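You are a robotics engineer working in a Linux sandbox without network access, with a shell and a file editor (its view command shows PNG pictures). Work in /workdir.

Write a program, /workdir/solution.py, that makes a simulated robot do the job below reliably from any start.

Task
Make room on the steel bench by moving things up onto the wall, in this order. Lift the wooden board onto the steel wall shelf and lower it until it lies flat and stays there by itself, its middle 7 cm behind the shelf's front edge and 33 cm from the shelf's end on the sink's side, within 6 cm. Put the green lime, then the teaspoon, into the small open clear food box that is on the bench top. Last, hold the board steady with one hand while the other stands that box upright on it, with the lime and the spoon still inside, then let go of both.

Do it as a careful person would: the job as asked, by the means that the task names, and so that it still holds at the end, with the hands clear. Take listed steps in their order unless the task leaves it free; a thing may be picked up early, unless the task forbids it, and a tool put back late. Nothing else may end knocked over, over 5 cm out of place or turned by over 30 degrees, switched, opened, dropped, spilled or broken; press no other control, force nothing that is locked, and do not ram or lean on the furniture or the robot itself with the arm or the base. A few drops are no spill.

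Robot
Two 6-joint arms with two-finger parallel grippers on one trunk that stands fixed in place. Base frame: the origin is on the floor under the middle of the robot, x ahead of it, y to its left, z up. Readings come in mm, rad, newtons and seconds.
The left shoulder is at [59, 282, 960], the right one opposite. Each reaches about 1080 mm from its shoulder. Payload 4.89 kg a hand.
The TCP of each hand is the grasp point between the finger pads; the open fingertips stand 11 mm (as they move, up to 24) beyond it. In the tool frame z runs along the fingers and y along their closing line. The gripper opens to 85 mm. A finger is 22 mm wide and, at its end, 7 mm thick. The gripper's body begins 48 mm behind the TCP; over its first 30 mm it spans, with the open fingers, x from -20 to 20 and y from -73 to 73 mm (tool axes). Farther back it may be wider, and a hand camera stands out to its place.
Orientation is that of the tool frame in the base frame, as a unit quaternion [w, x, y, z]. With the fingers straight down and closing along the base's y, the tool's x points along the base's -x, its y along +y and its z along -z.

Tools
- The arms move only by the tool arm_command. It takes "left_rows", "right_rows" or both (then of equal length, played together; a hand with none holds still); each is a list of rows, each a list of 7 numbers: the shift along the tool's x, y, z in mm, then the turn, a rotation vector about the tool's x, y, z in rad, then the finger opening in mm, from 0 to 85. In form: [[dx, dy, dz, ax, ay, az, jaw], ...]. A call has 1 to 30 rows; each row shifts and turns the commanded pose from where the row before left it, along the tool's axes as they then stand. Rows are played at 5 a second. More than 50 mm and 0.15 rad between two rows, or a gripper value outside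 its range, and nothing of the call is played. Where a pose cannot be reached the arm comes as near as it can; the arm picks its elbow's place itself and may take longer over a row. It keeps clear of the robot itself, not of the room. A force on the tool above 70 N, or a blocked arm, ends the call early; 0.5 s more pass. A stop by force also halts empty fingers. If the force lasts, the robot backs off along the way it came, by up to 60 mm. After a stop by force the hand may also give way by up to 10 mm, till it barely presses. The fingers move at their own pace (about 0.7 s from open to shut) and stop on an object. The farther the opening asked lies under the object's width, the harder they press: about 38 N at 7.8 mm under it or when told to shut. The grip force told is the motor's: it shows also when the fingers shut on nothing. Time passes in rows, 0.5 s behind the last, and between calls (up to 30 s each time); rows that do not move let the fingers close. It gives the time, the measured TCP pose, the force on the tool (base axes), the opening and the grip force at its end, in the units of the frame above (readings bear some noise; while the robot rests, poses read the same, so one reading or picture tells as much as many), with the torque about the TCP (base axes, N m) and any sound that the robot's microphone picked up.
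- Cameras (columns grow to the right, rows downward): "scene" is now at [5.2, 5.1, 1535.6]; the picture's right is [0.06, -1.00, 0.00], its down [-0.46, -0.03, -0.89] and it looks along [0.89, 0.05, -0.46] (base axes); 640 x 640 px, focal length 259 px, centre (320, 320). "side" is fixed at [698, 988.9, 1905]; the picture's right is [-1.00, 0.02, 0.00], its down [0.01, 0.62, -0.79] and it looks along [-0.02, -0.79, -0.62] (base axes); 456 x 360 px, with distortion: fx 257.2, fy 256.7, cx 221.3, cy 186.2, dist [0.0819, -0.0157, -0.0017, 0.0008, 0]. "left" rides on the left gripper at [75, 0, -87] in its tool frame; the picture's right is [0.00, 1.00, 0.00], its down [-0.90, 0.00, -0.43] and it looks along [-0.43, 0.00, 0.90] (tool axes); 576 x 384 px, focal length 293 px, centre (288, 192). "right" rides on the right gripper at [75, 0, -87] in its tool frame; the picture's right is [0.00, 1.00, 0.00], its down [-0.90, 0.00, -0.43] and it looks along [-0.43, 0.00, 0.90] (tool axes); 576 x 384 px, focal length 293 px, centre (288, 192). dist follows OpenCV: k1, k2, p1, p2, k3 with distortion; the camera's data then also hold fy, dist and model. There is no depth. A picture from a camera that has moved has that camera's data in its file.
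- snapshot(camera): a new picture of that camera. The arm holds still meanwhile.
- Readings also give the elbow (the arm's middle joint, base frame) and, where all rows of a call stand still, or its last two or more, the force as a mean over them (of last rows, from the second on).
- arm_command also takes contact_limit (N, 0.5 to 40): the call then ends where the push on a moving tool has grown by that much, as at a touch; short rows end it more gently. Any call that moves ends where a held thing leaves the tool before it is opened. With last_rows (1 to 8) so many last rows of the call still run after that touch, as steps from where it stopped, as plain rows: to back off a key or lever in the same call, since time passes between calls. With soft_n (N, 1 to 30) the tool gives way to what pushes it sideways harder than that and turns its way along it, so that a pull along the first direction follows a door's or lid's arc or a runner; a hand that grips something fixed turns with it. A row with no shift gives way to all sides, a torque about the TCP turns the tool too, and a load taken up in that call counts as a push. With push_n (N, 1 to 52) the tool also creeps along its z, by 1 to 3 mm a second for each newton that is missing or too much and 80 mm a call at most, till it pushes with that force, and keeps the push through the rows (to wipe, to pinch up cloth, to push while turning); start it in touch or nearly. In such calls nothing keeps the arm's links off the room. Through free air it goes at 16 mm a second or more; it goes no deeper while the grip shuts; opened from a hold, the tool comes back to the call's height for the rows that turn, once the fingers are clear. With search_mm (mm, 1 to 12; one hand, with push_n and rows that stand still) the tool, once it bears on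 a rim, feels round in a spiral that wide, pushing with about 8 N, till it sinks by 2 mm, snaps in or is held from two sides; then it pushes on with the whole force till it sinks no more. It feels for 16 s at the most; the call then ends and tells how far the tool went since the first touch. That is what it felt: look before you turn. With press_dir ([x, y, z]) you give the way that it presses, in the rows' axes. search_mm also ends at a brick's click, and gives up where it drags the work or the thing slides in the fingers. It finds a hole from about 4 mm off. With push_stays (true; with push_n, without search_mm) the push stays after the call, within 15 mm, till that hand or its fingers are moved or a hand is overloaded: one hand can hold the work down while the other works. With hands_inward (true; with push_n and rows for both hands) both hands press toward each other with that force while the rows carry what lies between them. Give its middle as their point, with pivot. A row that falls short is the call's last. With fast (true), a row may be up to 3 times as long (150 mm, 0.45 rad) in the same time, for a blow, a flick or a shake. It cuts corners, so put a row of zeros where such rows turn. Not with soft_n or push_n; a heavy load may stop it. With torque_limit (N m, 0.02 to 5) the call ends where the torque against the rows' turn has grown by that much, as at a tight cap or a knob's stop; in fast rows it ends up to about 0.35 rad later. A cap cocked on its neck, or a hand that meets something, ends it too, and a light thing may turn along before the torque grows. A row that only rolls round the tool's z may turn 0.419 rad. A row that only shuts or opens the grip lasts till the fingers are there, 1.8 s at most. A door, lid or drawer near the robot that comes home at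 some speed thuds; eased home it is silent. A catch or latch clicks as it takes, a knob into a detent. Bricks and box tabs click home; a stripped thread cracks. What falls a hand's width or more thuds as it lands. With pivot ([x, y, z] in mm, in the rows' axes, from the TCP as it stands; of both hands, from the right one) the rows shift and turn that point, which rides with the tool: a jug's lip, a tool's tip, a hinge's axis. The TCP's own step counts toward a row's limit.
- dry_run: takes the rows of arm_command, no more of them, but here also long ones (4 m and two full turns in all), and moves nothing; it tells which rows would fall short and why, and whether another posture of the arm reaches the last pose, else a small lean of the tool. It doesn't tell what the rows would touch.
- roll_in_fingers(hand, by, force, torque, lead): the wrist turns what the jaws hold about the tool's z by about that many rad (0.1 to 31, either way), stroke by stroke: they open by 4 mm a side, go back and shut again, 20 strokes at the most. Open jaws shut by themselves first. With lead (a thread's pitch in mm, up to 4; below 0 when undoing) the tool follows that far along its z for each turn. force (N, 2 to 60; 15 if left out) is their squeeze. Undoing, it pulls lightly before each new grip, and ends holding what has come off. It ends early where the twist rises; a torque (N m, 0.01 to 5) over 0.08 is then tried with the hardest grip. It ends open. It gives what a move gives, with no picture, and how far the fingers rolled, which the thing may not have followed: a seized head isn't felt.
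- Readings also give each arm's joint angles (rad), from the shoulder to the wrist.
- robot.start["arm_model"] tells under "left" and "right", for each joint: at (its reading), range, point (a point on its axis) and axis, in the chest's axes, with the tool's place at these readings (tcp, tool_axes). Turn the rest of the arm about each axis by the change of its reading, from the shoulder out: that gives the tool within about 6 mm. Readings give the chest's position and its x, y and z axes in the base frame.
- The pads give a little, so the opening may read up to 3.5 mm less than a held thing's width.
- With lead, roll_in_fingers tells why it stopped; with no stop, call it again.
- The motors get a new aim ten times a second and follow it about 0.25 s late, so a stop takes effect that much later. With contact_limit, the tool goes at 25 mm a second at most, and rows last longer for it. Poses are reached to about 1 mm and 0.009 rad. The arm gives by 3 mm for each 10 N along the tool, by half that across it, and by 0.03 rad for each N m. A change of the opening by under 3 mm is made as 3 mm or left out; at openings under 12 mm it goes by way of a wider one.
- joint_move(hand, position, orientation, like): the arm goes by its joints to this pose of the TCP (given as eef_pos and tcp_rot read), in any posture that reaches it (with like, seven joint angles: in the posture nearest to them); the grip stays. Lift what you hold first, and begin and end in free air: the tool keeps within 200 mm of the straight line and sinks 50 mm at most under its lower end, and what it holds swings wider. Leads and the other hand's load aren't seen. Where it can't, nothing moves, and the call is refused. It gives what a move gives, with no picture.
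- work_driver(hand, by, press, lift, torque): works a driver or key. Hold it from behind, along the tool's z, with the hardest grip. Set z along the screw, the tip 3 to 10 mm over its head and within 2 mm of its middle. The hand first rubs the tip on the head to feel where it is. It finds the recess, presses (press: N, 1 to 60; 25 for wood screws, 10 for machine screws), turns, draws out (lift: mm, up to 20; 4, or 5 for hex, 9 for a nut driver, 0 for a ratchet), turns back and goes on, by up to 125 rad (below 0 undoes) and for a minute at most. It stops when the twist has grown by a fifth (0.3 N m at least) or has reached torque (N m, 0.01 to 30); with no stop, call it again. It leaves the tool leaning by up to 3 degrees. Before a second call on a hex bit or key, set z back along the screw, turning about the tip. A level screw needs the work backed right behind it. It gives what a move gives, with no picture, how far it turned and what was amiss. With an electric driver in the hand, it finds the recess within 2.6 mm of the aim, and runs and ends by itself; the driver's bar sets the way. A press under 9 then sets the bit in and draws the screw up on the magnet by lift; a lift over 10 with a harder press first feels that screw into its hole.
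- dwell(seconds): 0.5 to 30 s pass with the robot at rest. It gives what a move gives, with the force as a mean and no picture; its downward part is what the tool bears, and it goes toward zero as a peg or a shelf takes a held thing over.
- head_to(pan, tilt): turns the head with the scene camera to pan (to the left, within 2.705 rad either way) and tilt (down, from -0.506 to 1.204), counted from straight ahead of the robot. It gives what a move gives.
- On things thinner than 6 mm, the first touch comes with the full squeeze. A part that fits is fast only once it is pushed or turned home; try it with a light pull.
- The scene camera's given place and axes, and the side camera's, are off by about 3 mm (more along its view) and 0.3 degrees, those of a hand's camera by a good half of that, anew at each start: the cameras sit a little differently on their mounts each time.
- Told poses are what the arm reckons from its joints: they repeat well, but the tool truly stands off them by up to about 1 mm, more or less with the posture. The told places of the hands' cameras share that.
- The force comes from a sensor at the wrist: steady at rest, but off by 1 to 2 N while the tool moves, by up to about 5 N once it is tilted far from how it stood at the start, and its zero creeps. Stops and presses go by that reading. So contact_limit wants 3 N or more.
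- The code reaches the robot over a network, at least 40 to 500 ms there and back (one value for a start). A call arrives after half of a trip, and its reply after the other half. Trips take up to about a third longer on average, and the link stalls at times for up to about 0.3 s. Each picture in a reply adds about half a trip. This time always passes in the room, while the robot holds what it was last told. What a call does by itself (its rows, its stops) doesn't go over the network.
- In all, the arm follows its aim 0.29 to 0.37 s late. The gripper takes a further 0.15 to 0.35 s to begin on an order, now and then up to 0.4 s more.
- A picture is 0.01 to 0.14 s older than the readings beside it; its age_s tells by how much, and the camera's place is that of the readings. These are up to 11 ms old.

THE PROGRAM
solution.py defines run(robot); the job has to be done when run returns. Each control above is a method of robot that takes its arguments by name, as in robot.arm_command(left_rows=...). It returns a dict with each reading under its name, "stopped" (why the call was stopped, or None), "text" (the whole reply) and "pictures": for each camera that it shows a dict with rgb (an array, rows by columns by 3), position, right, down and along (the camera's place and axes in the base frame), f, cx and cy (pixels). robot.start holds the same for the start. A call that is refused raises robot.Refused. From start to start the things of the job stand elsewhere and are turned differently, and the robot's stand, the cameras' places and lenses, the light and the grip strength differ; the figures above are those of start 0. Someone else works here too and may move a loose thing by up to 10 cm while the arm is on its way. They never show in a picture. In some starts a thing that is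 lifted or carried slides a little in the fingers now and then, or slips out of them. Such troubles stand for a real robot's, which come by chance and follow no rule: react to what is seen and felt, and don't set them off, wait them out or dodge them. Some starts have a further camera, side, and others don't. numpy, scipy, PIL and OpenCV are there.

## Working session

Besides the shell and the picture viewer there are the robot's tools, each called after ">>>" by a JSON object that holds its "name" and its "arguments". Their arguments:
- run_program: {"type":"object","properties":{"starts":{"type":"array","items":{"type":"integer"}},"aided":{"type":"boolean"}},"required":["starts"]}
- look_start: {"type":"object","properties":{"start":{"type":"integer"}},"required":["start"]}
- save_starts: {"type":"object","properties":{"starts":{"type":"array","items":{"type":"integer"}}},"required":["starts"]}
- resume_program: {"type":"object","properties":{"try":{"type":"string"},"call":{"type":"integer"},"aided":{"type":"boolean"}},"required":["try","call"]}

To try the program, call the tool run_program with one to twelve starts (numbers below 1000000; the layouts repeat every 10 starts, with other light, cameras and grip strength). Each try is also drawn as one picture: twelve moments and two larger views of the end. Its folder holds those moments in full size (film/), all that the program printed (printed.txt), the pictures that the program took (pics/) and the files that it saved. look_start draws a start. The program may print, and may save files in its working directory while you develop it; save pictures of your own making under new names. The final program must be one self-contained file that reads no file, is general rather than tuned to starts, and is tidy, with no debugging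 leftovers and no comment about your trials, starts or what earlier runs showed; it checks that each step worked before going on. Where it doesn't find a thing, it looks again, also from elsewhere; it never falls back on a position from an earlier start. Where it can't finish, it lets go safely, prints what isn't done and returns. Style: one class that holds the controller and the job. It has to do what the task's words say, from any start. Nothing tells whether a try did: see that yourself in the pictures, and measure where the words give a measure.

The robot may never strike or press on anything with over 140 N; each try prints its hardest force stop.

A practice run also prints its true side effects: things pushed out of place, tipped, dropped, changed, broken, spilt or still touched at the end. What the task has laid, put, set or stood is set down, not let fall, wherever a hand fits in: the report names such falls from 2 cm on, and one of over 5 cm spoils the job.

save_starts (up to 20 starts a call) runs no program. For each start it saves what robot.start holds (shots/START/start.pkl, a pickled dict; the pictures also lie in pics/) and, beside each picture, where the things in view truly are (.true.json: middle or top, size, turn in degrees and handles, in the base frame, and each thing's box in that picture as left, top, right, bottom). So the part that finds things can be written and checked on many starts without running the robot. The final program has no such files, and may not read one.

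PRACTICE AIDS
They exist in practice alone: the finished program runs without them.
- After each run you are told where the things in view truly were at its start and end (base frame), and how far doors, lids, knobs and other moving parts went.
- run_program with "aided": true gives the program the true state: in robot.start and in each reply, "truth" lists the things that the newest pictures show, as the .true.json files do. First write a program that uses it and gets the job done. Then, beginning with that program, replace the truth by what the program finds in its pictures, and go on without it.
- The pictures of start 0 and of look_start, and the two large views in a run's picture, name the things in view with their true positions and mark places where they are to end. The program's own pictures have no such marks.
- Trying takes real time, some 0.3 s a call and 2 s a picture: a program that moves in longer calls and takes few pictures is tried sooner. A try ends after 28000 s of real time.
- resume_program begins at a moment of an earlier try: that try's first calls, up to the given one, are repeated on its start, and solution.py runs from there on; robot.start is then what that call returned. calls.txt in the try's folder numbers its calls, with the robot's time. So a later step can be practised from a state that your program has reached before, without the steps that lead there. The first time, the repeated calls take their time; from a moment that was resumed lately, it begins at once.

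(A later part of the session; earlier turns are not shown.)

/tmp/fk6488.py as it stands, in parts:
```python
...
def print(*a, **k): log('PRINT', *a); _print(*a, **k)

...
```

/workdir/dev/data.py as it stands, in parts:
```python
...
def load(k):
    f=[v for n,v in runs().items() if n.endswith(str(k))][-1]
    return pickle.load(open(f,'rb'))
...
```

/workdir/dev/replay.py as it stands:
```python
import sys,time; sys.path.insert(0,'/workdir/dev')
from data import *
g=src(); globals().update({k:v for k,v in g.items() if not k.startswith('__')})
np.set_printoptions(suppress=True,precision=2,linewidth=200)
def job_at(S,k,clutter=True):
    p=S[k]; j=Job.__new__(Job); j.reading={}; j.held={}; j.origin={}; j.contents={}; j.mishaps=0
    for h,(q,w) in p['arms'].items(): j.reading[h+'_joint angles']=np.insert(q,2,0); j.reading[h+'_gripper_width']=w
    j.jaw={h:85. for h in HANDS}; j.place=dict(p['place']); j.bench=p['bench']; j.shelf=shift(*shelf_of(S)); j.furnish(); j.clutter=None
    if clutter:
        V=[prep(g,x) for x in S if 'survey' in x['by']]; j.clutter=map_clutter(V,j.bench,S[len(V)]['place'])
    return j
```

```bash
cd /workdir && ls runs/020_start144/film; grep -n "surveyed\|match shelf\|match bench" runs/020_*/log.txt | cut -c14-120; grep -A14 "^take box" runs/020_start144/log.txt | grep "plan box" | head -2 | cut -c1-200; python - <<'EOF'
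exec(open('/workdir/dev/replay.py').read())
S=load(144)
for i,p in enumerate(S):
    if 640<p['clock']<800:
        print(i,p['clock'],p['camera'],p['by'][:3],[(n[:5],t['centre'],t['yaw'],t['tilt']) for n,t in p['truth'].items() if n in ('food box','lime','teaspoon','wooden board')])
EOF
```

```text
00_0s.png
01_76s.png
02_192s.png
03_491s.png
04_805s.png
05_1037s.png
06_1349s.png
07_1787s.png
08_2216s.png
09_2658s.png
10_3001s.png
11_3282s.png
t140/log.txt:5: match bench 1 0.19 [835.27  23.   911.2    0.01]
t140/log.txt:6: match shelf 1 0.46 [ 835.22   29.   1397.2     1.58]
t140/log.txt:47: match bench 13 0.18 [847.8   18.43 900.     0.  ]
t140/log.txt:48: match shelf 1 0.44 [ 847.8    24.43 1395.      1.57]
t140/log.txt:75:surveyed bench [847.8   18.43 900.     0.  ] shelf [ 851.19 -475.47 1409.44]
t141/log.txt:5: match bench 1 0.24 [600.23  78.12 901.49  -0.01]
t141/log.txt:6: match shelf 1 0.45 [ 600.23   78.12 1393.49    1.56]
t141/log.txt:52: match bench 13 0.2 [600.15  67.96 899.3   -0.01]
t141/log.txt:53: match shelf 1 0.45 [ 600.25   79.96 1394.3     1.56]
t141/log.txt:81:surveyed bench [600.15  67.96 899.3   -0.01] shelf [ 599.83 -420.55 1408.46]
t142/log.txt:7: match bench 1 0.16 [437.27  71.27 907.18   0.  ]
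t142/log.txt:8: match shelf 1 0.25 [ 437.27  155.27 1423.18    1.57]
t142/log.txt:11: match bench 1 0.14 [541.8   68.37 903.59   0.  ]
t142/log.txt:12: match shelf 1 0.42 [ 541.8    71.37 1395.59    1.57]
t142/log.txt:66: match bench 13 0.21 [549.3   69.86 899.3    0.  ]
t142/log.txt:67: match shelf 1 0.42 [ 549.3    66.86 1394.3     1.57]
t142/log.txt:105:surveyed bench [549.3   69.86 899.3    0.  ] shelf [ 615.32 -476.51 1391.64]
t143/log.txt:5: match bench 1 0.24 [598.9  121.67 900.77   0.  ]
t143/log.txt:6: match shelf 1 0.43 [ 598.9   121.67 1392.77    1.57]
t143/log.txt:49: match bench 13 0.19 [596.4  117.65 898.9   -0.  ]
t143/log.txt:50: match shelf 1 0.43 [ 596.43  123.65 1393.9     1.57]
t143/log.txt:77:surveyed bench [596.4  117.65 898.9   -0.  ] shelf [ 600.4  -376.1  1407.49]
t144/log.txt:5: match bench 1 0.23 [594.36  68.99 900.3    0.  ]
t144/log.txt:6: match shelf 1 0.47 [ 594.36   65.99 1392.3     1.57]
t144/log.txt:51: match bench 13 0.22 [599.36  69.29 899.     0.  ]
t144/log.txt:52: match shelf 1 0.47 [ 599.36   66.29 1391.      1.57]
t144/log.txt:81:surveyed bench [599.36  69.29 899.     0.  ] shelf [ 601.74 -433.44 1405.43]
t145/log.txt:5: match bench 1 0.22 [595.98  68.63 904.41   0.  ]
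t145/log.txt:6: match shelf 1 0.4 [ 595.98   65.63 1396.41    1.57]
t145/log.txt:51: match bench 13 0.2 [595.98  68.66 899.3    0.  ]
t145/log.txt:52: match shelf 1 0.42 [ 595.98   65.66 1397.3     1.57]
t145/log.txt:92:surveyed bench [595.98  68.66 899.3    0.  ] shelf [ 600.75 -433.81 1411.2 ]
t146/log.txt:5: match bench 1 0.25 [692.86  67.73 903.85   0.  ]
t146/log.txt:6: match shelf 1 0.47 [ 692.86   67.73 1395.85    1.57]
t146/log.txt:48: match bench 13 0.2 [697.86  70.78 899.5   -0.  ]
t146/log.txt:49: match shelf 1 0.47 [ 697.84   67.78 1394.5     1.57]
t146/log.txt:74:surveyed bench [697.86  70.78 899.5   -0.  ] shelf [ 695.85 -430.22 1409.5 ]
t147/log.txt:5: match bench 1 0.23 [601.32  71.86 906.45  -0.01]
t147/log.txt:6: match shelf 1 0.53 [ 601.32   71.86 1398.45    1.56]
t147/log.txt:52: match bench 13 0.21 [596.32  71.71 900.1    0.  ]
t147/log.txt:53: match shelf 1 0.49 [ 596.36   62.71 1401.1     1.57]
t147/log.txt:80:surveyed bench [596.32  71.71 900.1    0.  ] shelf [ 606.73 -431.32 1414.22]
t148/log.txt:5: match bench 1 0.25 [651.52  71.33 896.65   0.  ]
t148/log.txt:6: match shelf 1 0.41 [ 651.52   71.33 1391.65    1.57]
t148/log.txt:49: match bench 13 0.21 [646.52  73.26 899.     0.  ]
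t148/log.txt:50: match shelf 1 0.4 [ 646.52   70.26 1391.      1.57]
t148/log.txt:75:surveyed bench [646.52  73.26 899.     0.  ] shelf [ 655.63 -429.76 1403.97]
t152/log.txt:7: match bench 1 0.17 [547.6   75.29 897.94  -0.01]
t152/log.txt:8: match shelf 1 0.44 [ 547.6    75.29 1392.94    1.56]
t152/log.txt:58: match bench 13 0.23 [547.58  71.78 899.    -0.  ]
t152/log.txt:59: match shelf 1 0.43 [ 547.58   71.78 1394.      1.57]
t152/log.txt:84:surveyed bench [547.58  71.78 899.    -0.  ] shelf [ 551.95 -425.62 1407.87]
 plan box 21.53 left False grip [ -0. -42.  59.] z [-0.    0.15 -0.99] x [-1.  0.  0.] goal [509.36 -40.   899.     0.52   0.  ] cpu 0.32
 plan box 63.46 right False grip [-36. -42.  59.] z [ 0.43  0.13 -0.89] x [-0.9   0.07 -0.43] goal [ 587.83 -144.54 1429.89   -0.01    0.  ] cpu 0.37
42 654.9 right ['still_there', '<genexpr>', 'take'] [('woode', [673.0, -104.0, 1421.0], 179.0, 0), ('lime', [534.0, -33.0, 927.0], -40.0, 0), ('food ', [513.0, -42.0, 930.0], -151.0, 0), ('teasp', [508.0, -45.0, 938.0], -153.0, 34)]
43 658.3 right ['still_there', '<genexpr>', 'take'] [('woode', [673.0, -104.0, 1421.0], 179.0, 0), ('lime', [534.0, -33.0, 927.0], -40.0, 0), ('food ', [513.0, -42.0, 930.0], -151.0, 0), ('teasp', [508.0, -45.0, 938.0], -153.0, 34)]
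44 666.7 right ['hand_view', 'close_views', 'locate'] [('woode', [673.0, -104.0, 1421.0], 179.0, 0), ('lime', [534.0, -33.0, 927.0], -40.0, 0), ('food ', [513.0, -42.0, 930.0], -151.0, 0), ('teasp', [508.0, -45.0, 938.0], -153.0, 34)]
45 669.3 right ['hand_view', 'close_views', 'locate'] [('woode', [673.0, -104.0, 1421.0], 179.0, 0), ('lime', [534.0, -33.0, 927.0], -40.0, 0), ('food ', [513.0, -42.0, 930.0], -151.0, 0), ('teasp', [508.0, -45.0, 938.0], -153.0, 34)]
46 737.4 right ['hand_view', 'close_views', 'locate'] [('woode', [680.0, -91.0, 1421.0], -178.0, 0), ('lime', [620.0, -184.0, 1460.0], 15.0, 128), ('food ', [576.0, -170.0, 1473.0], 151.0, 81), ('teasp', [617.0, -159.0, 1442.0], -164.0, 14)]
47 744.0 right ['hand_view', 'close_views', 'locate'] [('woode', [680.0, -91.0, 1421.0], -178.0, 0), ('lime', [622.0, -186.0, 1460.0], 15.0, 128), ('food ', [579.0, -173.0, 1473.0], 152.0, 81), ('teasp', [618.0, -161.0, 1442.0], -162.0, 15)]
48 760.0 right ['hand_view', 'close_views', 'see_inside'] [('woode', [224.0, -149.0, 882.0], -13.0, 158), ('lime', [878.0, -231.0, 924.0], 120.0, 136), ('food ', [57.0, -1295.0, 41.0], -97.0, 81), ('teasp', [456.0, -26.0, 907.0], -94.0, 13)]
49 763.8 right ['hand_view', 'close_views', 'see_inside'] [('woode', [223.0, -149.0, 882.0], -13.0, 158), ('lime', [878.0, -231.0, 924.0], 120.0, 136), ('food ', [57.0, -1295.0, 41.0], -97.0, 81), ('teasp', [456.0, -26.0, 907.0], -94.0, 13)]
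50 769.6 right ['hand_view', 'close_views', 'locate'] [('woode', [223.0, -149.0, 882.0], -13.0, 158), ('lime', [878.0, -231.0, 924.0], 120.0, 136), ('food ', [57.0, -1295.0, 41.0], -97.0, 81), ('teasp', [456.0, -26.0, 907.0], -94.0, 13)]
51 774.5 right ['hand_view', 'close_views', 'locate'] [('woode', [222.0, -149.0, 881.0], -13.0, 158), ('lime', [878.0, -231.0, 924.0], 120.0, 136), ('food ', [57.0, -1295.0, 41.0], -97.0, 81), ('teasp', [456.0, -26.0, 907.0], -94.0, 13)]
52 781.3 right ['hand_view', 'sweep', 'locate'] [('woode', [221.0, -149.0, 881.0], -13.0, 158), ('lime', [878.0, -231.0, 924.0], 120.0, 136), ('food ', [57.0, -1295.0, 41.0], -97.0, 81), ('teasp', [456.0, -26.0, 907.0], -94.0, 13)]
53 784.9 right ['hand_view', 'sweep', 'locate'] [('woode', [220.0, -149.0, 881.0], -13.0, 158), ('lime', [878.0, -231.0, 924.0], 120.0, 136), ('food ', [57.0, -1295.0, 41.0], -97.0, 81), ('teasp', [456.0, -26.0, 907.0], -94.0, 13)]
54 797.0 left ['hand_view', 'sweep', 'locate'] [('woode', [219.0, -149.0, 880.0], -13.0, 158), ('lime', [878.0, -231.0, 924.0], 120.0, 136), ('food ', [57.0, -1295.0, 41.0], -97.0, 81), ('teasp', [456.0, -26.0, 907.0], -94.0, 13)]
```

```bash
cd /workdir && L() { sed 's/right/R/g; s/left/L/g; s/\. / /g; s/  */ /g; s/: the force on the tool changed.*as the tool got/ CONTACT/; s/ M\[[^]]*\]//' | cut -c1-210; }; awk '/t713.8/,/t763/' runs/020_start144/log.txt | L | head -40; echo; for k in 140 141 143 145 146 147 148 152; do grep -A3 "^still_there" runs/020_start$k/log.txt | grep " fit \| match " | awk '{printf "%s %s %s%s %s | ", $2, $4, $6,$7,$8} END {print ""}' | tr -d '[]' | sed 's/  */ /g' | cut -c1-420; done
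```

```text
 t713.8 n6 L p[ 525 58 1420.] q[ 0.04 -0.07 1.8 3.31 0.53 1.58] F[1.0, -2.9, 4.9] w51.5 g0.0
take_stock
locate board
 t718.9 n15 L p[ 554 151 1530.] q[ 0.05 -0.21 1.7 3.17 1.09 0.7 ] F[0.3, -2.9, 5.4] w51.5 g0.1
 t721.1 n8 L p[ 564 250 1491.] q[-0.09 -0.34 1.68 2.66 1.24 0.64] F[0.1, -2.2, 4.7] w51.5 g0.1
 t723.6 n9 L p[ 530 368 1393.] q[-0.29 -0.43 1.67 2.09 1.37 0.54] F[-0.5, -1.1, 3.5] w51.5 g0.1
 t727.7 n17 L p[ 356 514 1243.] q[-0.75 -0.45 1.65 1.2 1.57 -0 ] F[0.1, 0.6, 0.9] w51.5 g0.0
 t730.5 n6 R p[ 550 -184 1540.] q[0.18 0.38 0.06 0.91 1.52 0.23] F[0.0, -0.3, 0.5] w85.1 g0.0
make_room R
 t732.5 n6 R p[ 536 -200 1525.] q[0.15 0.17 0.47 1.11 1.51 0.2 ] F[0.2, -0.4, 0.8] w85.1 g0.1
 t737.4 n21 R p[ 558 -127 1560.] q[0.35 0.16 0.57 1.47 1.68 2 ] F[-0.4, -1.4, 0.9] w85.1 g0.1
 view 46 R [ 504 -65 1639.] [ 0.58 -0.31 -0.75]
 t744.0 n28 R p[ 591 -184 1563.] q[-0.02 0.24 0.39 1.18 1.09 -0.64] F[-0.5, 0.4, 1.6] w85.1 g0.0
 view 47 R [ 508 -263 1579.] [ 0.67 0.63 -0.39]
 fit board 2 0.57 err [ 0 0 -2 0]
see_inside
 t749.4 n10 R p[ 436 -132 1460.] q[ 0.22 -0.05 0.87 1.13 1.3 -0.13] F[-7.5, -0.6, 10.9] w83.8 g0.1
 t753.4 n17 ['heard: thud, thud, thud, thud'] R p[ 350 -90 1214.] q[ 0.49 -0.01 1.36 1.09 1.49 -0.87] F[0.8, 1.3, 0.6] w85.1 g0.1
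 t757.5 n17 R p[ 360 -60 1031.] q[0.63 0.11 1.7 1.52 1.66 0.57] F[0.1, 0.9, 0.3] w85.1 g0.1
 t760.0 n9 R p[ 484 -38 1094.] q[0.55 0.11 1.62 1.85 1.7 0.78] F[-0.7, 0.2, -0.1] w85.1 g0.1
 view 48 R [ 398 -17 1166.] [ 0.56 -0.14 -0.81]
 t763.8 n13 R p[ 492 -65 1094.] q[ 0.42 0.04 1.71 1.91 1.52 -0.33] F[-0.4, 0.8, 0.7] w85.1 g0.0

board 0.98 3 1 | lime 0.95 -10 -4 | lime 0.94 -2-2 -2 | box 0.22 -4-3 0 | spoon 0.74 20 0 | spoon 0.84 50 0 | spoon 0.89 10 0 | spoon 0.8 1 -3 | box 0.34 -33 0 | board 0.84 15-4 0 | box 0.39 -12 0 | box 0.42 -41 0 | 
board 0.98 46 1 | lime 0.93 -12 -1 | lime 0.87 -21 -1 | box 0.22 13 0 | spoon 0.79 3 -3 | spoon 0.71 3 -3 | box 0.23 3 -3 | board 0.94 100 1 | box 0.35 31 0 | box 0.34 1 -1 | 
board 0.97 4 1 | box 0.27 2 -1 | box 0.21 2 -3 | lime 0.91 -1-3 0 | lime 0.84 -1-2 -2 | box 0.34 0 -3 | spoon 0.8 4 -1 | spoon 0.74 2 2 | box 0.46 -12 0 | board 0.89 110 -1 | box 0.15 -108-25 0 | 
board 0.96 4 -4 | box 0.28 -1-1 0 | box 0.13 25 -82 | lime 0.97 0 0 | lime 0.87 02 1 | box 0.25 -2-1 0 | spoon 0.59 2 1 | spoon 0.32 6 9 | spoon 0.62 -1-1 0 | spoon 0.61 -1-1 0 | spoon 0.64 0 -3 | spoon 0.66 6 -3 | box 0.38 -1-3 0 | board 0.93 0 -2 | box 0.22 -2-7 0 | box 0.15 87 -51 | 
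board 0.93 3 1 | box 0.32 -11 0 | box 0.23 -11 0 | lime 0.92 -1-3 0 | lime 0.73 5 -12 | box 0.31 1 -5 | spoon 0.73 0 -2 | spoon 0.59 5 -1 | box 0.36 32 0 | board 0.98 3 -4 | box 0.24 -11822 0 | 
board 0.94 90 1 | box 0.24 -64 0 | box 0.32 -1-1 0 | box 0.18 -1-1 0 | lime 0.88 4 -7 | lime 0.84 2 -4 | box 0.24 5 -6 | spoon 0.96 -1-1 0 | spoon 0.99 -1-1 0 | box 0.35 0 -3 | board 0.89 -61 0 | box 0.21 -12315 0 | 
board 0.96 4 0 | box 0.33 0 -2 | box 0.28 0 2 | box 0.21 2 -1 | lime 0.94 0 2 | lime 0.94 0 2 | box 0.33 -2-6 0 | spoon 0.83 1 1 | spoon 0.82 2 -1 | box 0.29 2 2 | board 0.98 52 0 | box 0.17 2085 0 | 
board 0.97 4 3 | box 0.21 -88-15 0 | lime 0.95 1 1 | lime 0.83 1 1 | box 0.29 -32 0 | spoon 0.83 0 -4 | spoon 0.8 -1-1 0 | spoon 0.72 0 -4 | box 0.37 -10 0 | board 0.95 43 0 | box 0.21 -1-5 0 | box 0.16 -36110 0 | 
```

```bash
cd /workdir; wc -l src/*.py dev/*.py; cat src/a_geometry.py src/b_grips.py
```

```text
  314 src/a_geometry.py
   70 src/b_grips.py
  285 src/bb_vision.py
  208 src/c_control.py
  184 src/d_look.py
  397 src/e_job.py
   89 dev/aided.py
    5 dev/build.py
    7 dev/clutters.py
   33 dev/data.py
   69 dev/fake.py
   50 dev/h.py
   50 dev/kin.py
   17 dev/maps.py
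   11 dev/replay.py
    6 dev/sub.py
   22 dev/t1.py
 1817 total
"""Shelve the board, put the lime and the teaspoon into the food box, stand the box on the board.

Lengths are in mm and angles in rad. A pose is a 4 x 4 matrix in the base frame, and most
helpers take stacks of them. A ball is (x, y, z, radius).
"""
import itertools
from functools import partial

import cv2
import numpy as np
from scipy import ndimage, optimize
from scipy.spatial.transform import Rotation

HANDS = ("left", "right")
OTHER = {"left": "right", "right": "left"}
SIDE = {"left": 1, "right": -1}

# Sizes of the things of the job and of the furniture. Their places are found in the pictures.
BOARD = np.array([360.0, 250.0, 22.0])
BOX = np.array([162.0, 90.0, 61.0])
BOX_CORNER, BOX_FLANGE, BOX_TAPER = 23.0, 5.0, 7.0
LIME = np.array([59.0, 48.0, 46.0])
SPOON = np.array([140.0, 29.0, 14.0])
SIZES = {"board": BOARD, "box": BOX, "lime": LIME, "spoon": SPOON}
BENCH = np.array([600.0, 1200.0])
SHELF = np.array([300.0, 1000.0])
SHELF_LIP = 30.0
GOAL = np.array([70.0, 330.0])  # the board's middle, from the shelf's front edge and sink end

ROUNDS = 16  # steps in all, failed ones included
OPEN = 85.0
ROOM = 3000.0  # farther than the robot reaches
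ARMS_APART = 25.0
FAR, NEAR = 30.0, 1.0  # room to keep on a way through the air, and while taking or leaving a thing
RANDOM = np.random.default_rng(0)


# ---------------------------------------------------------------- poses

def turn(axis, angle):
    """Turn about the x (0), y (1) or z (2) axis."""
    angle = np.asarray(angle, float)
    pose = np.tile(np.eye(4), angle.shape + (1, 1))
    i, j = (axis + 1) % 3, (axis + 2) % 3
    pose[..., i, i] = pose[..., j, j] = np.cos(angle)
    pose[..., j, i] = np.sin(angle)
    pose[..., i, j] = -np.sin(angle)
    return pose


def shift(x=0.0, y=0.0, z=0.0):
    offset = np.stack(np.broadcast_arrays(x, y, z), -1)
    pose = np.tile(np.eye(4), offset.shape[:-1] + (1, 1))
    pose[..., :3, 3] = offset
    return pose


def posed(state):
    """The pose for (x, y, z, yaw) or (x, y, z, yaw, rise of its x axis)."""
    x, y, z, yaw, *rise = np.moveaxis(np.asarray(state, float), -1, 0)
    pose = shift(x, y, z) @ turn(2, yaw)
    return pose @ turn(1, -rise[0]) if rise else pose


def state_of(pose):
    """The inverse of posed."""
    return np.array([*pose[:3, 3], np.arctan2(pose[1, 0], pose[0, 0]), np.arcsin(pose[2, 0])])


def carried(pose, points):
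    """Points or balls (M x 3 or 4) of a pose's own frame, in the base frame."""
    points = np.asarray(points, float)
    place = points[..., :3] @ np.swapaxes(pose[..., :3, :3], -1, -2) + pose[..., None, :3, 3]
    rest = np.broadcast_to(points[..., 3:], place.shape[:-1] + (points.shape[-1] - 3,))
    return np.concatenate([place, rest], -1)


def between(a, b, part):
    """Poses on the straight way from a to b."""
    part = np.asarray(part, float).reshape(-1, 1)
    twist = Rotation.from_matrix(a[:3, :3].T @ b[:3, :3]).as_rotvec()
    poses = shift(*(a[:3, 3] + part * (b[:3, 3] - a[:3, 3])).T)
    poses[:, :3, :3] = a[:3, :3] @ Rotation.from_rotvec(part * twist).as_matrix()
    return poses


def apart(a, b):
    """The distance and the angle between poses."""
    cosine = ((a[..., :3, :3] * b[..., :3, :3]).sum((-1, -2)) - 1) / 2
    return np.linalg.norm(a[..., :3, 3] - b[..., :3, 3], axis=-1), np.arccos(np.clip(cosine, -1, 1))


def mismatch(a, b, size):
    """About how far the ends of a thing of this half size lie apart in two poses."""
    length, angle = apart(a, b)
    return np.hypot(length, size * angle)


def alike(name, a, b):
    """Whether a thing lies in about the same way in two poses."""
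    return mismatch(a, b, SIZES[name][0] / 3) < (20 if name == "board" else 14)


def wrapped(angle, period=2 * np.pi):
    return (angle + period / 2) % period - period / 2


def choices(*values):
    """All combinations of the values, as one array for each."""
    return np.array(list(itertools.product(*values)), float).T


inv = np.linalg.inv
DOWN = turn(1, np.pi)  # fingers down and closing along y, the camera toward -x
LEVEL = turn(1, np.pi / 2) @ turn(2, np.pi / 2)  # fingers along x and closing along z, the camera toward y


# ---------------------------------------------------------------- the robot's shape

MIRROR = np.diag([1.0, -1.0, 1.0, 1.0])  # the left arm is the right one's mirror image
ARM_BASE = np.array([60.0, -420.0, 960.0])
UPPER_ARM, FOREARM, ARM_OFFSET, WRIST, TOOL = 425.0, 392.0, 134.0, 100.0, 242.0
HEAD = np.array([0.0, 0.0, 1530.0])
CAMERA = np.array([75.0, 0.0, -87.0])  # in the tool's frame
SIGHT = shift(*CAMERA) @ turn(1, -0.28)  # its z is a line of sight that passes clear of the fingers
JOINT_LOW = np.array([-1.6, -1.5, 0.25, -1.05, -2.66, -2.98])  # the shoulder doesn't swing on past the bench
JOINT_HIGH = np.array([2.8, 1.85, 2.78, 4.68, 2.66, 2.98])
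STRAIGHT = 0.22  # with the fifth joint nearer to zero than this, rows can't steer the wrist
JOINT_SCALE = np.array([450.0, 500.0, 400.0, 300.0, 250.0, 100.0])  # about how far a rad moves the hand
REST = np.array([-0.75, -0.45, 1.65, 1.2, np.pi / 2, 0.0])
LINK_BALLS = (
    [(0, 0, 10, 62), (0, 0, -70, 66), (0, 0, -125, 72), (0, 196, -60, 6)],
    [(0, 142, 0, 66), (0, 138, 85, 48), (0, 138, 170, 48), (0, 138, 255, 48), (0, 138, 340, 48), (0, 142, 425, 66)],
    [(0, 25, 0, 66), (0, 7, 70, 46), (0, 7, 140, 42), (0, 7, 210, 42), (0, 7, 275, 42), (0, 7, 335, 42),
     (0, -14, 392, 48), (0, 55, 392, 42)],
    [(-20, 0, 0, 48), (40, 0, 0, 42)],
    [(0, 0, 18, 48), (0, 0, -42, 42)],
)
HAND_BALLS = [(0, 0, -150, 41), (0, 0, -108, 41), (80, 0, -99, 28), (52, 0, -118, 20), (-38, 0, -118, 20)]
TRUNK, FORE, HEEL, HAND, FINGERS = slice(0, 10), slice(10, 16), slice(16, 22), slice(22, 27), slice(27, None)
BODY = [((-125, -555, 0), (180, 555, 800)), ((-105, -32, 0), (-35, 32, 1500)), ((-150, -115, 1470), (25, 115, 1640))]


def reach_of_tips(jaw):
    """How far the fingertips stand beyond the TCP at this opening."""
    return np.sqrt(57.5 ** 2 - (jaw / 2 - 5.7) ** 2) - 33.0


def finger_balls(jaw):
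    half, tip = jaw / 2, reach_of_tips(jaw)
    profile = [(7, half + 4, tip - 4, 4), (7, half + 4, tip - 16, 4), (7, half + 5, tip - 28, 5),
               (6, half + 11, tip - 39, 8), (6, half + 23, tip - 50, 8), (9, half / 2 + 12, tip / 2 - 62, 11),
               (0, half / 2 + 42, tip / 2 - 64, 13), (0, 54, -77, 17)]
    return [(sx * x, sy * y, z, r) for x, y, z, r in profile for sy in (-1, 1) for sx in ((-1, 1) if x else (1,))]


def link_poses(joints):
    """The poses of the right arm's links; the last is the tool's."""
    q = np.moveaxis(np.asarray(joints, float), -1, 0)
    steps = (shift(*ARM_BASE) @ turn(2, q[0]), turn(1, q[1]), shift(z=UPPER_ARM) @ turn(1, q[2]),
             shift(y=ARM_OFFSET, z=FOREARM) @ turn(1, -q[3]), shift(WRIST) @ turn(0, np.pi / 2 - q[4]),
             turn(2, -q[5]) @ shift(z=-TOOL) @ DOWN)
    return list(itertools.accumulate(steps, np.matmul))


def tool_pose(hand, joints):
    pose = link_poses(joints)[-1]
    return MIRROR @ pose @ MIRROR if hand == "left" else pose


def arm_balls(hand, joints, jaw):
    shapes = (*LINK_BALLS, HAND_BALLS + finger_balls(jaw))
    balls = np.concatenate([carried(pose, shape) for pose, shape in zip(link_poses(joints), shapes)], -2)
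    return balls @ MIRROR if hand == "left" else balls


def joints_for(hand, pose, flipped=False):
    """The joint angles for a tool pose, with the wrist as at the start or flipped; NaN out of reach."""
    pose = MIRROR @ pose @ MIRROR if hand == "left" else pose
    x, y, z = np.moveaxis(pose[..., :3, 3] - TOOL * pose[..., :3, 2] - ARM_BASE, -1, 0)
    sign = -1 if flipped else 1
    with np.errstate(invalid="ignore"):
        ahead = np.sqrt(x * x + y * y - ARM_OFFSET ** 2)
        pan = np.arctan2(y, x) - np.arctan2(ARM_OFFSET, ahead)
        local = turn(2, -pan) @ pose @ DOWN
        pitch = np.arctan2(sign * local[..., 0, 2], sign * local[..., 2, 2])
        bend = sign * np.arccos(np.clip(-local[..., 1, 2], -1, 1))
        roll = -np.arctan2(sign * local[..., 1, 0], sign * local[..., 1, 1])
        x, z = ahead - WRIST * np.cos(pitch), z + WRIST * np.sin(pitch)
        elbow = np.arccos((x * x + z * z - UPPER_ARM ** 2 - FOREARM ** 2) / (2 * UPPER_ARM * FOREARM))
    lift = np.arctan2(x, z) - np.arctan2(FOREARM * np.sin(elbow), UPPER_ARM + FOREARM * np.cos(elbow))
    bend = np.where(np.abs(bend) > STRAIGHT, bend, np.nan)
    return np.stack([wrapped(pan), lift, elbow, wrapped(lift + elbow - pitch - 1.8) + 1.8, bend, roll], -1)


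def usable(joints):
    """Whether joint angles are in range and keep the wrist off the first joint's axis."""
    _, lift, elbow, tip, _, _ = np.moveaxis(joints, -1, 0)
    ahead = UPPER_ARM * np.sin(lift) + FOREARM * np.sin(lift + elbow) + WRIST * np.cos(lift + elbow - tip)
    return ((joints >= JOINT_LOW) & (joints <= JOINT_HIGH)).all(-1) & (ahead > 110)


# ---------------------------------------------------------------- distances and ways

def ball_gap(a, b):
    """The least distance between two sets of balls."""
    a, b = np.moveaxis(a, -1, 0).astype("f4")[..., :, None], np.moveaxis(b, -1, 0).astype("f4")[..., None, :]
    return (np.sqrt((a[0] - b[0]) ** 2 + (a[1] - b[1]) ** 2 + (a[2] - b[2]) ** 2) - a[3] - b[3]).min((-1, -2))


def block_distance(points, low, high):
    """The signed distance of points from an upright block."""
    out = np.array([np.maximum(a - points[..., k], points[..., k] - b) for k, (a, b) in enumerate(zip(low, high))])
    return np.sqrt((np.maximum(out, 0) ** 2).sum(0)) + np.minimum(out.max(0), 0)


def body_gap(balls):
    return np.min([(block_distance(balls[..., :3], *block) - balls[..., 3]).min(-1) for block in BODY], 0)


def outside_rim(points):
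    """How far points of the box's frame lie outside its rim's outline, seen from above."""
    half = BOX[:2] / 2 - BOX_CORNER
    return block_distance(points[..., :2], -half, half) - BOX_CORNER


def box_distance(points):
    """The distance of points of the box's frame from its wall and the flange on top."""
    out, below = outside_rim(points), BOX[2] - points[..., 2]
    wall = np.hypot(out + BOX_FLANGE + BOX_TAPER * np.clip(below / BOX[2], 0, 1), np.minimum(below, 0))
    return np.minimum(wall, np.hypot(np.maximum(np.abs(out + BOX_FLANGE / 2) - BOX_FLANGE / 2, 0), below))


def thing_balls(name):
    """Balls that stand for a thing, in its frame. That lies under its middle, with x along it."""
    if name == "board":
        x, y = choices(np.linspace(-1, 1, 15) * (BOARD[0] / 2 - 10), np.linspace(-1, 1, 5) * (BOARD[1] / 2 - 10))
        return np.c_[x, y, np.full((len(x), 2), BOARD[2] / 2)]
    if name == "box":
        x, y, z = choices(np.linspace(-1, 1, 5) * (BOX[0] / 2 - 15), (-30, 0, 30), (16, BOX[2] - 13))
        return np.c_[x, y, z, np.full(len(x), 16)]
    if name == "lime":
        return np.array([(x, 0, LIME[2] / 2, LIME[2] / 2) for x in (-6, 6)])
    return np.array([(x, 0, 5, 4) for x in np.linspace(-66, 66, 12)] + [(48, y, 6, 5) for y in (-9, 9)])


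def thing_distance(name, points):
    """The distance of points of a thing's frame from it."""
    if name == "board":
        return block_distance(points, BOARD * (-0.5, -0.5, 0), BOARD * (0.5, 0.5, 1))
    if name == "box":
        return box_distance(points)
    x, y, z = np.moveaxis(points, -1, 0)
    if name == "lime":
        return np.sqrt((x - np.clip(x, -6, 6)) ** 2 + y ** 2 + (z - LIME[2] / 2) ** 2) - LIME[2] / 2
    handle = np.sqrt((x - np.clip(x, -66, 30)) ** 2 + y ** 2 + (z - 6) ** 2) - 4
    return np.minimum(handle, np.sqrt((x - np.clip(x, 40, 56)) ** 2 + y ** 2 + z ** 2) - SPOON[1] / 2)


def find_way(start, goal, room_at, scale, low, high):
    """A short chain of states from start to goal that keeps room all along, or None.

    room_at gives the room at each of a row of states; scale turns a state's numbers into mm.
    A tree grows from either end till they meet. Near a tight end the way may be as tight as that end.
    """
    ends = np.array([start, goal], float)
    at_ends = room_at(ends)
    if not np.isfinite(at_ends).all():
        return None

    def length(a, b):
        return np.linalg.norm((b - a) * scale, axis=-1)

    def toward(a, b):
        """b, or the state some way short of the first cramped one on the line from a."""
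        line = np.linspace(a, b, int(length(a, b) / 20) + 3)
        allowed = (at_ends - 2 + 0.08 * length(line[:, None], ends)).min(1)
        cramped = np.flatnonzero(room_at(line) < np.minimum(allowed, wanted))
        return line[max(cramped[0] - 3, 0)] if len(cramped) else b

    def meet(spread):
        """Grow the trees toward the goal, then toward roomy states strewn about the straight way."""
        middles = ends[0] + np.clip(RANDOM.uniform(-0.3, 1.3, (150, 1)), 0, 1) * (ends[1] - ends[0])
        states = np.clip(middles + spread * RANDOM.normal(size=middles.shape) / scale, low, high)
        for count, target in enumerate([ends[1], *states[room_at(states) > wanted][:25]]):
            for tree in trees[::-1] if count % 2 else trees:
                chain = tree[np.argmin(length(np.array([chain[-1] for chain in tree]), target))]
                target = toward(chain[-1], target)
                tree.append(chain + [target])
            if np.array_equal(trees[0][-1][-1], trees[1][-1][-1]):
                return True
        return False

    wanted = FAR
    if np.array_equal(toward(*ends), ends[1]):
        return list(ends)
    trees = [[ends[0]]], [[ends[1]]]
    for stage in range(12):
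        wanted = FAR * max(1 - stage / 8, 0.2)
        if meet(90 + 22 * stage):
            break
    else:
        return None

    way = trees[0][-1][:-1] + trees[1][-1][::-1]
    for _ in range(8):
        for k in range(len(way) - 2, 0, -1):
            before, corner, after = way[k - 1:k + 2]
            inner = corner + RANDOM.uniform(0.1, 0.6) * (RANDOM.dirichlet((1, 1)) @ np.array([before, after]) - corner)
            if toward(before, after) is after:
                del way[k]
            elif toward(before, inner) is inner and toward(inner, after) is after:
                way[k] = inner
    return way


# ---------------------------------------------------------------- grips: tool poses in a thing's frame, with costs

SPREAD = {"board": 52.0, "lime": OPEN, "spoon": 34.0, "box": 30.0}  # the opening to take a thing with
LOOSE = {"board": 52.0, "lime": 58.0, "spoon": 18.0, "box": 22.0}  # the opening to leave it with
WIDTHS = {"board": (17, 27), "lime": (36, 62), "spoon": (2, 13), "box": (3, 14)}  # as read while it is held
GENTLE = 7.0  # N; a squeeze that holds the lime
TIP = 0.62  # how far the board is tipped up for the second hand
OVERHANG = 70.0  # how far the board is to stand out over the bench's edge for a finger to get under it
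HOVER = 100.0  # from how high the fingertips come down on the board
EASY = 170.0  # the most that a comfortable plan costs
GIVE = {"lime": 0.0, "spoon": 16.0}  # how far a finger may push a thing in the box aside
ABOVE = shift(z=90)  # from where a thing on the bench is approached
CLOSE_ABOVE = shift(z=45)  # from where it gets a last look
CLEAR = shift(-15, 0, 35)  # how the tipped board comes off the bench
BEHIND = shift(z=-65)  # from where an edge of the board is approached, in the tool's frame


def tipped(board, angle):
    """The board's pose with its front raised about its far edge."""
    return board @ shift(BOARD[0] / 2) @ turn(1, angle) @ shift(-BOARD[0] / 2)


def pinches(along, skew, roll, edge):
    """Pinches on the board's faces, over its front edge or its left one."""
    start = shift(-BOARD[0] / 2, along) if edge == "front" else shift(along, BOARD[1] / 2) @ turn(2, -np.pi / 2)
    return start @ turn(2, skew) @ shift(31 - 11 * np.abs(np.tan(skew)), 0, BOARD[2] / 2) @ LEVEL @ turn(2, roll)


def front_grips():
    along, skew, roll = choices(np.arange(-90, 31, 15), np.arange(-0.75, 0.76, 0.125), (0, np.pi))
    return pinches(along, skew, roll, "front"), 0.3 * np.abs(along + 70) + 25 * skew ** 2


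def side_grips(middle):
    along, skew, roll = choices((-30, -15, 0, 10), np.arange(0.1, 0.91, 0.1), (0, np.pi))
    return pinches(middle + along, skew, roll, "left"), 0.3 * np.abs(along) + 25 * np.abs(skew - 0.5)


def hovers():
    """Open fingertips well over the middle of the board."""
    yaw, lean = choices(np.pi / 2 * np.arange(4), (0, 0.2, 0.4))
    tips = shift(z=BOARD[2] + HOVER) @ turn(1, -lean) @ turn(2, yaw) @ DOWN
    return tips @ shift(z=-reach_of_tips(SPREAD["board"])), 80 * lean


def lime_grips():
    yaw, lean = choices((-0.25, 0, 0.25, np.pi - 0.25, np.pi, np.pi + 0.25), (-0.6, -0.3, 0, 0.3, 0.6))
    grips = shift(z=29) @ turn(2, yaw) @ turn(1, lean) @ DOWN
    return grips, 30 * np.abs(np.sin(yaw)) + 25 * np.abs(lean)


def spoon_grips():
    """By the neck, the fingertips just over the bench."""
    along, lean, roll, yaw = choices((-8, 8), np.arange(-0.6, 0.61, 0.15), (-0.2, 0, 0.2), (0, np.pi))
    grips = turn(0, roll) @ turn(1, lean) @ turn(2, yaw) @ DOWN
    tips = carried(grips, [(x, y, reach_of_tips(SPREAD["spoon"])) for x in (-11, 11) for y in (-22, 22)])
    grips = shift(along, 0, 1 - tips[..., 2].min(-1)) @ grips
    grips[:, :2, 3] -= tips[..., :2].mean(-2)
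    return grips, 40 * np.abs(lean + 0.1) + 150 * np.abs(roll) + 0.5 * np.abs(along - 8)


def box_grips():
    """On a long wall, one finger inside: the pads slant as the wall does, and the hand leans along it."""
    wall, along, lean, roll = choices((0, np.pi), (-36, -18, 0, 18, 36), np.arange(-1.2, 1.21, 0.15), (0, np.pi))
    grips = turn(2, wall) @ shift(along, BOX[1] / 2 - 3, BOX[2] - 2) @ turn(0, -0.15) @ turn(1, lean) \
        @ turn(2, roll) @ DOWN
    blind = carried(grips, [CAMERA])[:, 0, 2] < BOX[2] + 40
    return grips, 0.3 * np.abs(along + 15 * np.sin(-lean)) + 15 * np.abs(lean) + 70 * blind
```

```bash
cd /workdir; cat src/c_control.py
```

```text
class Job:
    """The controller of both arms, and the job. A step that goes wrong raises RuntimeError."""

    def __init__(self, robot):
        self.robot, self.reading = robot, robot.start
        self.aim = {hand: self.pose(hand) for hand in HANDS}  # the commanded poses
        self.jaw = {hand: OPEN for hand in HANDS}
        self.held = {}  # for a hand that holds a thing: its name, and the tool's pose in its frame
        self.origin = {}  # for a thing that is held: the pose to put it back in after a mishap
        self.place = {}  # the poses of the things of the job, as last seen or left
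        self.contents = {}  # the poses, in the box's frame, of the things that are in it
        self.bench = np.eye(4)  # in the middle of the bench's top, x toward the wall
        self.shelf = None  # on the shelf's top at the front corner toward the sink, x toward the wall
        self.clutter = None  # for each cell of the map, how far the nearest of the other things is
        self.surveyed, self.mishaps = False, 0
        x, _, z = self.aim["right"][:3, 3]  # till the furniture is found, the hands venture little beyond their start
        self.blocks = [((x + 90, -ROOM, 0), (ROOM, ROOM, ROOM)), ((250, -ROOM, 0), (ROOM, ROOM, z - 90))]

    # ------------------------------------------------------------ readings

    def pose(self, hand):
        pose = shift(*self.reading[hand + "_eef_pos"])
        pose[:3, :3] = Rotation.from_quat(np.roll(self.reading[hand + "_tcp_rot"], -1)).as_matrix()
        return pose

    def joints(self, hand):
        return np.delete(self.reading[hand + "_joint angles"], 2)

    def flipped(self, hand):
        return self.joints(hand)[4] < 0

    def width(self, hand):
        return self.reading[hand + "_gripper_width"]

    def squeeze(self, hand):
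        return self.reading[hand + "_grasp_force"]

    def force(self, hand):
        return np.array(self.reading[hand + "_wrist_force"])

    def holders(self, name):
        return {hand: grip for hand, (thing, grip) in self.held.items() if thing == name}

    def on_shelf(self, name):
        return name in self.place and self.place[name][2, 3] > self.shelf[2, 3] - 40

    # ------------------------------------------------------------ room to move

    def surroundings(self, balls, skip=None):
        """The gaps between balls and each block of furniture, the clutter and each thing of the job."""
        points = balls[..., :3]
        local = carried(inv(self.bench), points)
        away = [block_distance(local, *block) for block in self.blocks]
        away += [thing_distance(name, carried(inv(pose), points))
                 for name, pose in self.place.items() if name != skip]
        away += [thing_distance(name, carried(inv(self.place["box"] @ pose), points)) + GIVE[name]
                 for name, pose in self.contents.items() if skip not in (name, "box")]
        if self.clutter is not None:
            cells = (local - MAP_CORNER) / CELL
            within = np.clip(cells, 0, np.array(MAP_CELLS) - 1)
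            away.append(ndimage.map_coordinates(self.clutter, np.moveaxis(within, -1, 0), order=1, mode="nearest")
                        + 0.7 * CELL * np.linalg.norm(cells - within, axis=-1))
        return [(each - balls[..., 3]).min(-1) for each in away]

    def gaps(self, joints, jaw=None, name=None, poses=None, idle=None):
        """All gaps that matter with hands at these joint angles, the named thing moving along at these poses.

        The other arm counts as it stands or, when it is empty, at the idle joint angles.
        """
        possible = np.all([usable(angles) for angles in joints.values()], 0)
        arms = {hand: arm_balls(hand, angles[possible], jaw or self.jaw[hand]) for hand, angles in joints.items()}
        for hand in set(HANDS) - set(joints):
            arms[hand] = arm_balls(hand, self.joints(hand) if idle is None or hand in self.held else idle, OPEN)
        gaps = [ball_gap(*arms.values()) - ARMS_APART]
        for hand, angles in joints.items():
            trunk, fore, heel, wrist, fingers = (arms[hand][:, part] for part in (TRUNK, FORE, HEEL, HAND, FINGERS))
            tool = np.concatenate([wrist, fingers], 1)
            gaps += [15 + 150 * np.minimum(angles - JOINT_LOW, JOINT_HIGH - angles)[possible].min(-1),
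                     ball_gap(tool, np.concatenate([trunk, fore], 1)) - 10, ball_gap(heel, trunk) - 24,
                     body_gap(arms[hand][:, 6:]) - 10]
            gaps += self.surroundings(fingers, name) + self.surroundings(arms[hand][:, :FINGERS.start], name)
        if poses is not None:
            load = carried(poses[possible], thing_balls(name))
            gaps += self.surroundings(load, name) + [body_gap(load)]
            gaps += [ball_gap(load, arms[hand][..., :HAND.start if hand in joints else None, :]) for hand in HANDS]
        result = np.full(possible.shape + (len(gaps),), -np.inf)
        result[possible] = np.stack(gaps, -1)
        return result

    def strain(self, joints, jaw, name=None):
        """How cramped hands are at these joint angles: 0 with room all round, endless where they can't be."""
        gaps = self.gaps(joints, jaw, name, idle=REST)
        return np.where(gaps.min(-1) > NEAR, (np.clip(FAR - gaps, 0, FAR) ** 2).sum(-1) / FAR, np.inf)

    # ------------------------------------------------------------ moves

    def play(self, ways, **options):
        """Lead hands through equally long lists of poses; tells whether they came to the end."""
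        for first in range(0, max(map(len, ways.values())), 30):
            rows = {}
            for hand, way in ways.items():
                poses = np.array([self.aim[hand], *way[first:first + 30]])
                steps = inv(poses[:-1]) @ poses[1:]
                twists = Rotation.from_matrix(steps[:, :3, :3]).as_rotvec()
                rows[hand + "_rows"] = np.c_[steps[:, :3, 3], twists, np.full(len(steps), self.jaw[hand])].tolist()
                self.aim[hand] = poses[-1]
            self.reading = self.robot.arm_command(**rows, **options)
            errors = {hand: mismatch(self.aim[hand], self.pose(hand), 150) for hand in ways}
            short = self.reading["stopped"] or max(errors.values()) > 25
            for hand in ways:
                if short or (errors[hand] > 4 and hand not in self.held):
                    self.aim[hand] = self.pose(hand)
            if short:
                return False
        return True

    def lead(self, poses_at, pace, **options):
        """Start and end a move gently. poses_at gives the hands' poses at parts of it, from 0 to 1."""
        longest = max(mismatch(way[:-1], way[1:], 330).max() for way in poses_at(np.linspace(0, 1, 41)).values())
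        part = np.linspace(0, 1, int(60 * longest / pace) + 3)[1:]
        return self.play(poses_at(part * part * (3 - 2 * part)), **options)

    def glide(self, hand, pose, pace=25, **options):
        start = self.aim[hand]
        return self.lead(lambda part: {hand: between(start, pose, part)}, pace, **options)

    def set_jaw(self, hand, opening):
        if opening != self.jaw[hand]:
            self.jaw[hand] = opening
            self.play({hand: [self.aim[hand]] * 6})

    def travel(self, hand, goal):
        """Take an empty hand round whatever is in the way to these joint angles."""
        for _ in range(3):
            if np.abs(self.joints(hand) - goal).max() < 0.02:
                return
            way = find_way(self.joints(hand), goal, lambda angles: self.gaps({hand: angles}).min(-1),
                           JOINT_SCALE, JOINT_LOW, JOINT_HIGH)
            if way is None:
                self.make_room(hand)
            elif all(self.swing(hand, a, b) for a, b in zip(way, way[1:])):
                return
        raise RuntimeError(f"the {hand} arm found no way")

    def make_room(self, hand):
        """Edge a hand a little toward where it has more room."""
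        poses = shift(*choices(*[(0, -15, 15)] * 3)) @ self.pose(hand)
        room = self.gaps({hand: joints_for(hand, poses, self.flipped(hand))}).min(-1)
        self.glide(hand, poses[room.argmax()], 8, contact_limit=8)

    def swing(self, hand, start, end):
        """Move an arm along a straight line of joint angles; tells whether it got there."""
        def by_rows(a, b):
            if not np.array_equal(a, b):
                self.lead(lambda part: {hand: tool_pose(hand, a + part[:, None] * (b - a))}, 45)
            return np.abs(self.joints(hand) - b).max() < 0.15

        line = np.linspace(start, end, 200)
        straight = line[np.abs(line[:, 4]) < STRAIGHT]
        if len(straight) < 2:
            return by_rows(start, end)
        if not by_rows(start, straight[0]):
            return False
        pose = tool_pose(hand, straight[-1])
        self.reading = self.robot.joint_move(
            hand=hand, position=pose[:3, 3].tolist(), like=np.insert(straight[-1], 2, 0).tolist(),
            orientation=np.roll(Rotation.from_matrix(pose[:3, :3]).as_quat(), 1).tolist())
        self.aim[hand] = self.pose(hand) if self.reading["stopped"] else pose
        return np.abs(self.joints(hand) - straight[-1]).max() < 0.15 and by_rows(straight[-1], end)

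    def reach(self, hand, pose, flipped):
        self.travel(hand, joints_for(hand, pose, flipped))
        self.glide(hand, pose)

    def move_held(self, name, poses_at, pace, **options):
        """Move a held thing through the poses that poses_at gives at parts of the move."""
        grips = self.holders(name)
        arrived = self.lead(lambda part: {hand: poses_at(part) @ grips[hand] for hand in grips}, pace, **options)
        self.place[name] = next(self.aim[hand] @ inv(grips[hand]) for hand in grips)
        return arrived

    def shove(self, name, pose, pace=15, **options):
        start = self.place[name]
        return self.move_held(name, lambda part: between(start, pose, part), pace, **options)

    def carry(self, name, goal, tilt=(0, 0)):
        """Carry a held thing round whatever is in the way; tilt bounds the rise of its long axis."""
        grips = self.holders(name)

        def room_at(states):
            poses = posed(states)
            joints = {hand: joints_for(hand, poses @ grips[hand], self.flipped(hand)) for hand in grips}
            return self.gaps(joints, 22, name, poses).min(-1)

        start, end = state_of(self.place[name]), state_of(goal)
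        end[3] = start[3] + wrapped(end[3] - start[3])
        low, high = [-ROOM] * 4 + [tilt[0]], [ROOM] * 4 + [tilt[1]]
        for yaw in (end[3], end[3] - 2 * np.pi * np.sign(end[3] - start[3])):
            way = find_way(start, np.r_[end[:3], yaw, end[4]], room_at, np.array([1, 1, 1, 300, 300]), low, high)
            if way is not None:
                break
        else:
            raise RuntimeError(f"there is no way to carry the {name}")
        for a, b in zip(way, way[1:]):
            if not self.move_held(name, lambda part: posed(a + part[:, None] * (b - a)), 30):
                raise RuntimeError(f"the {name} was not carried all the way")
```

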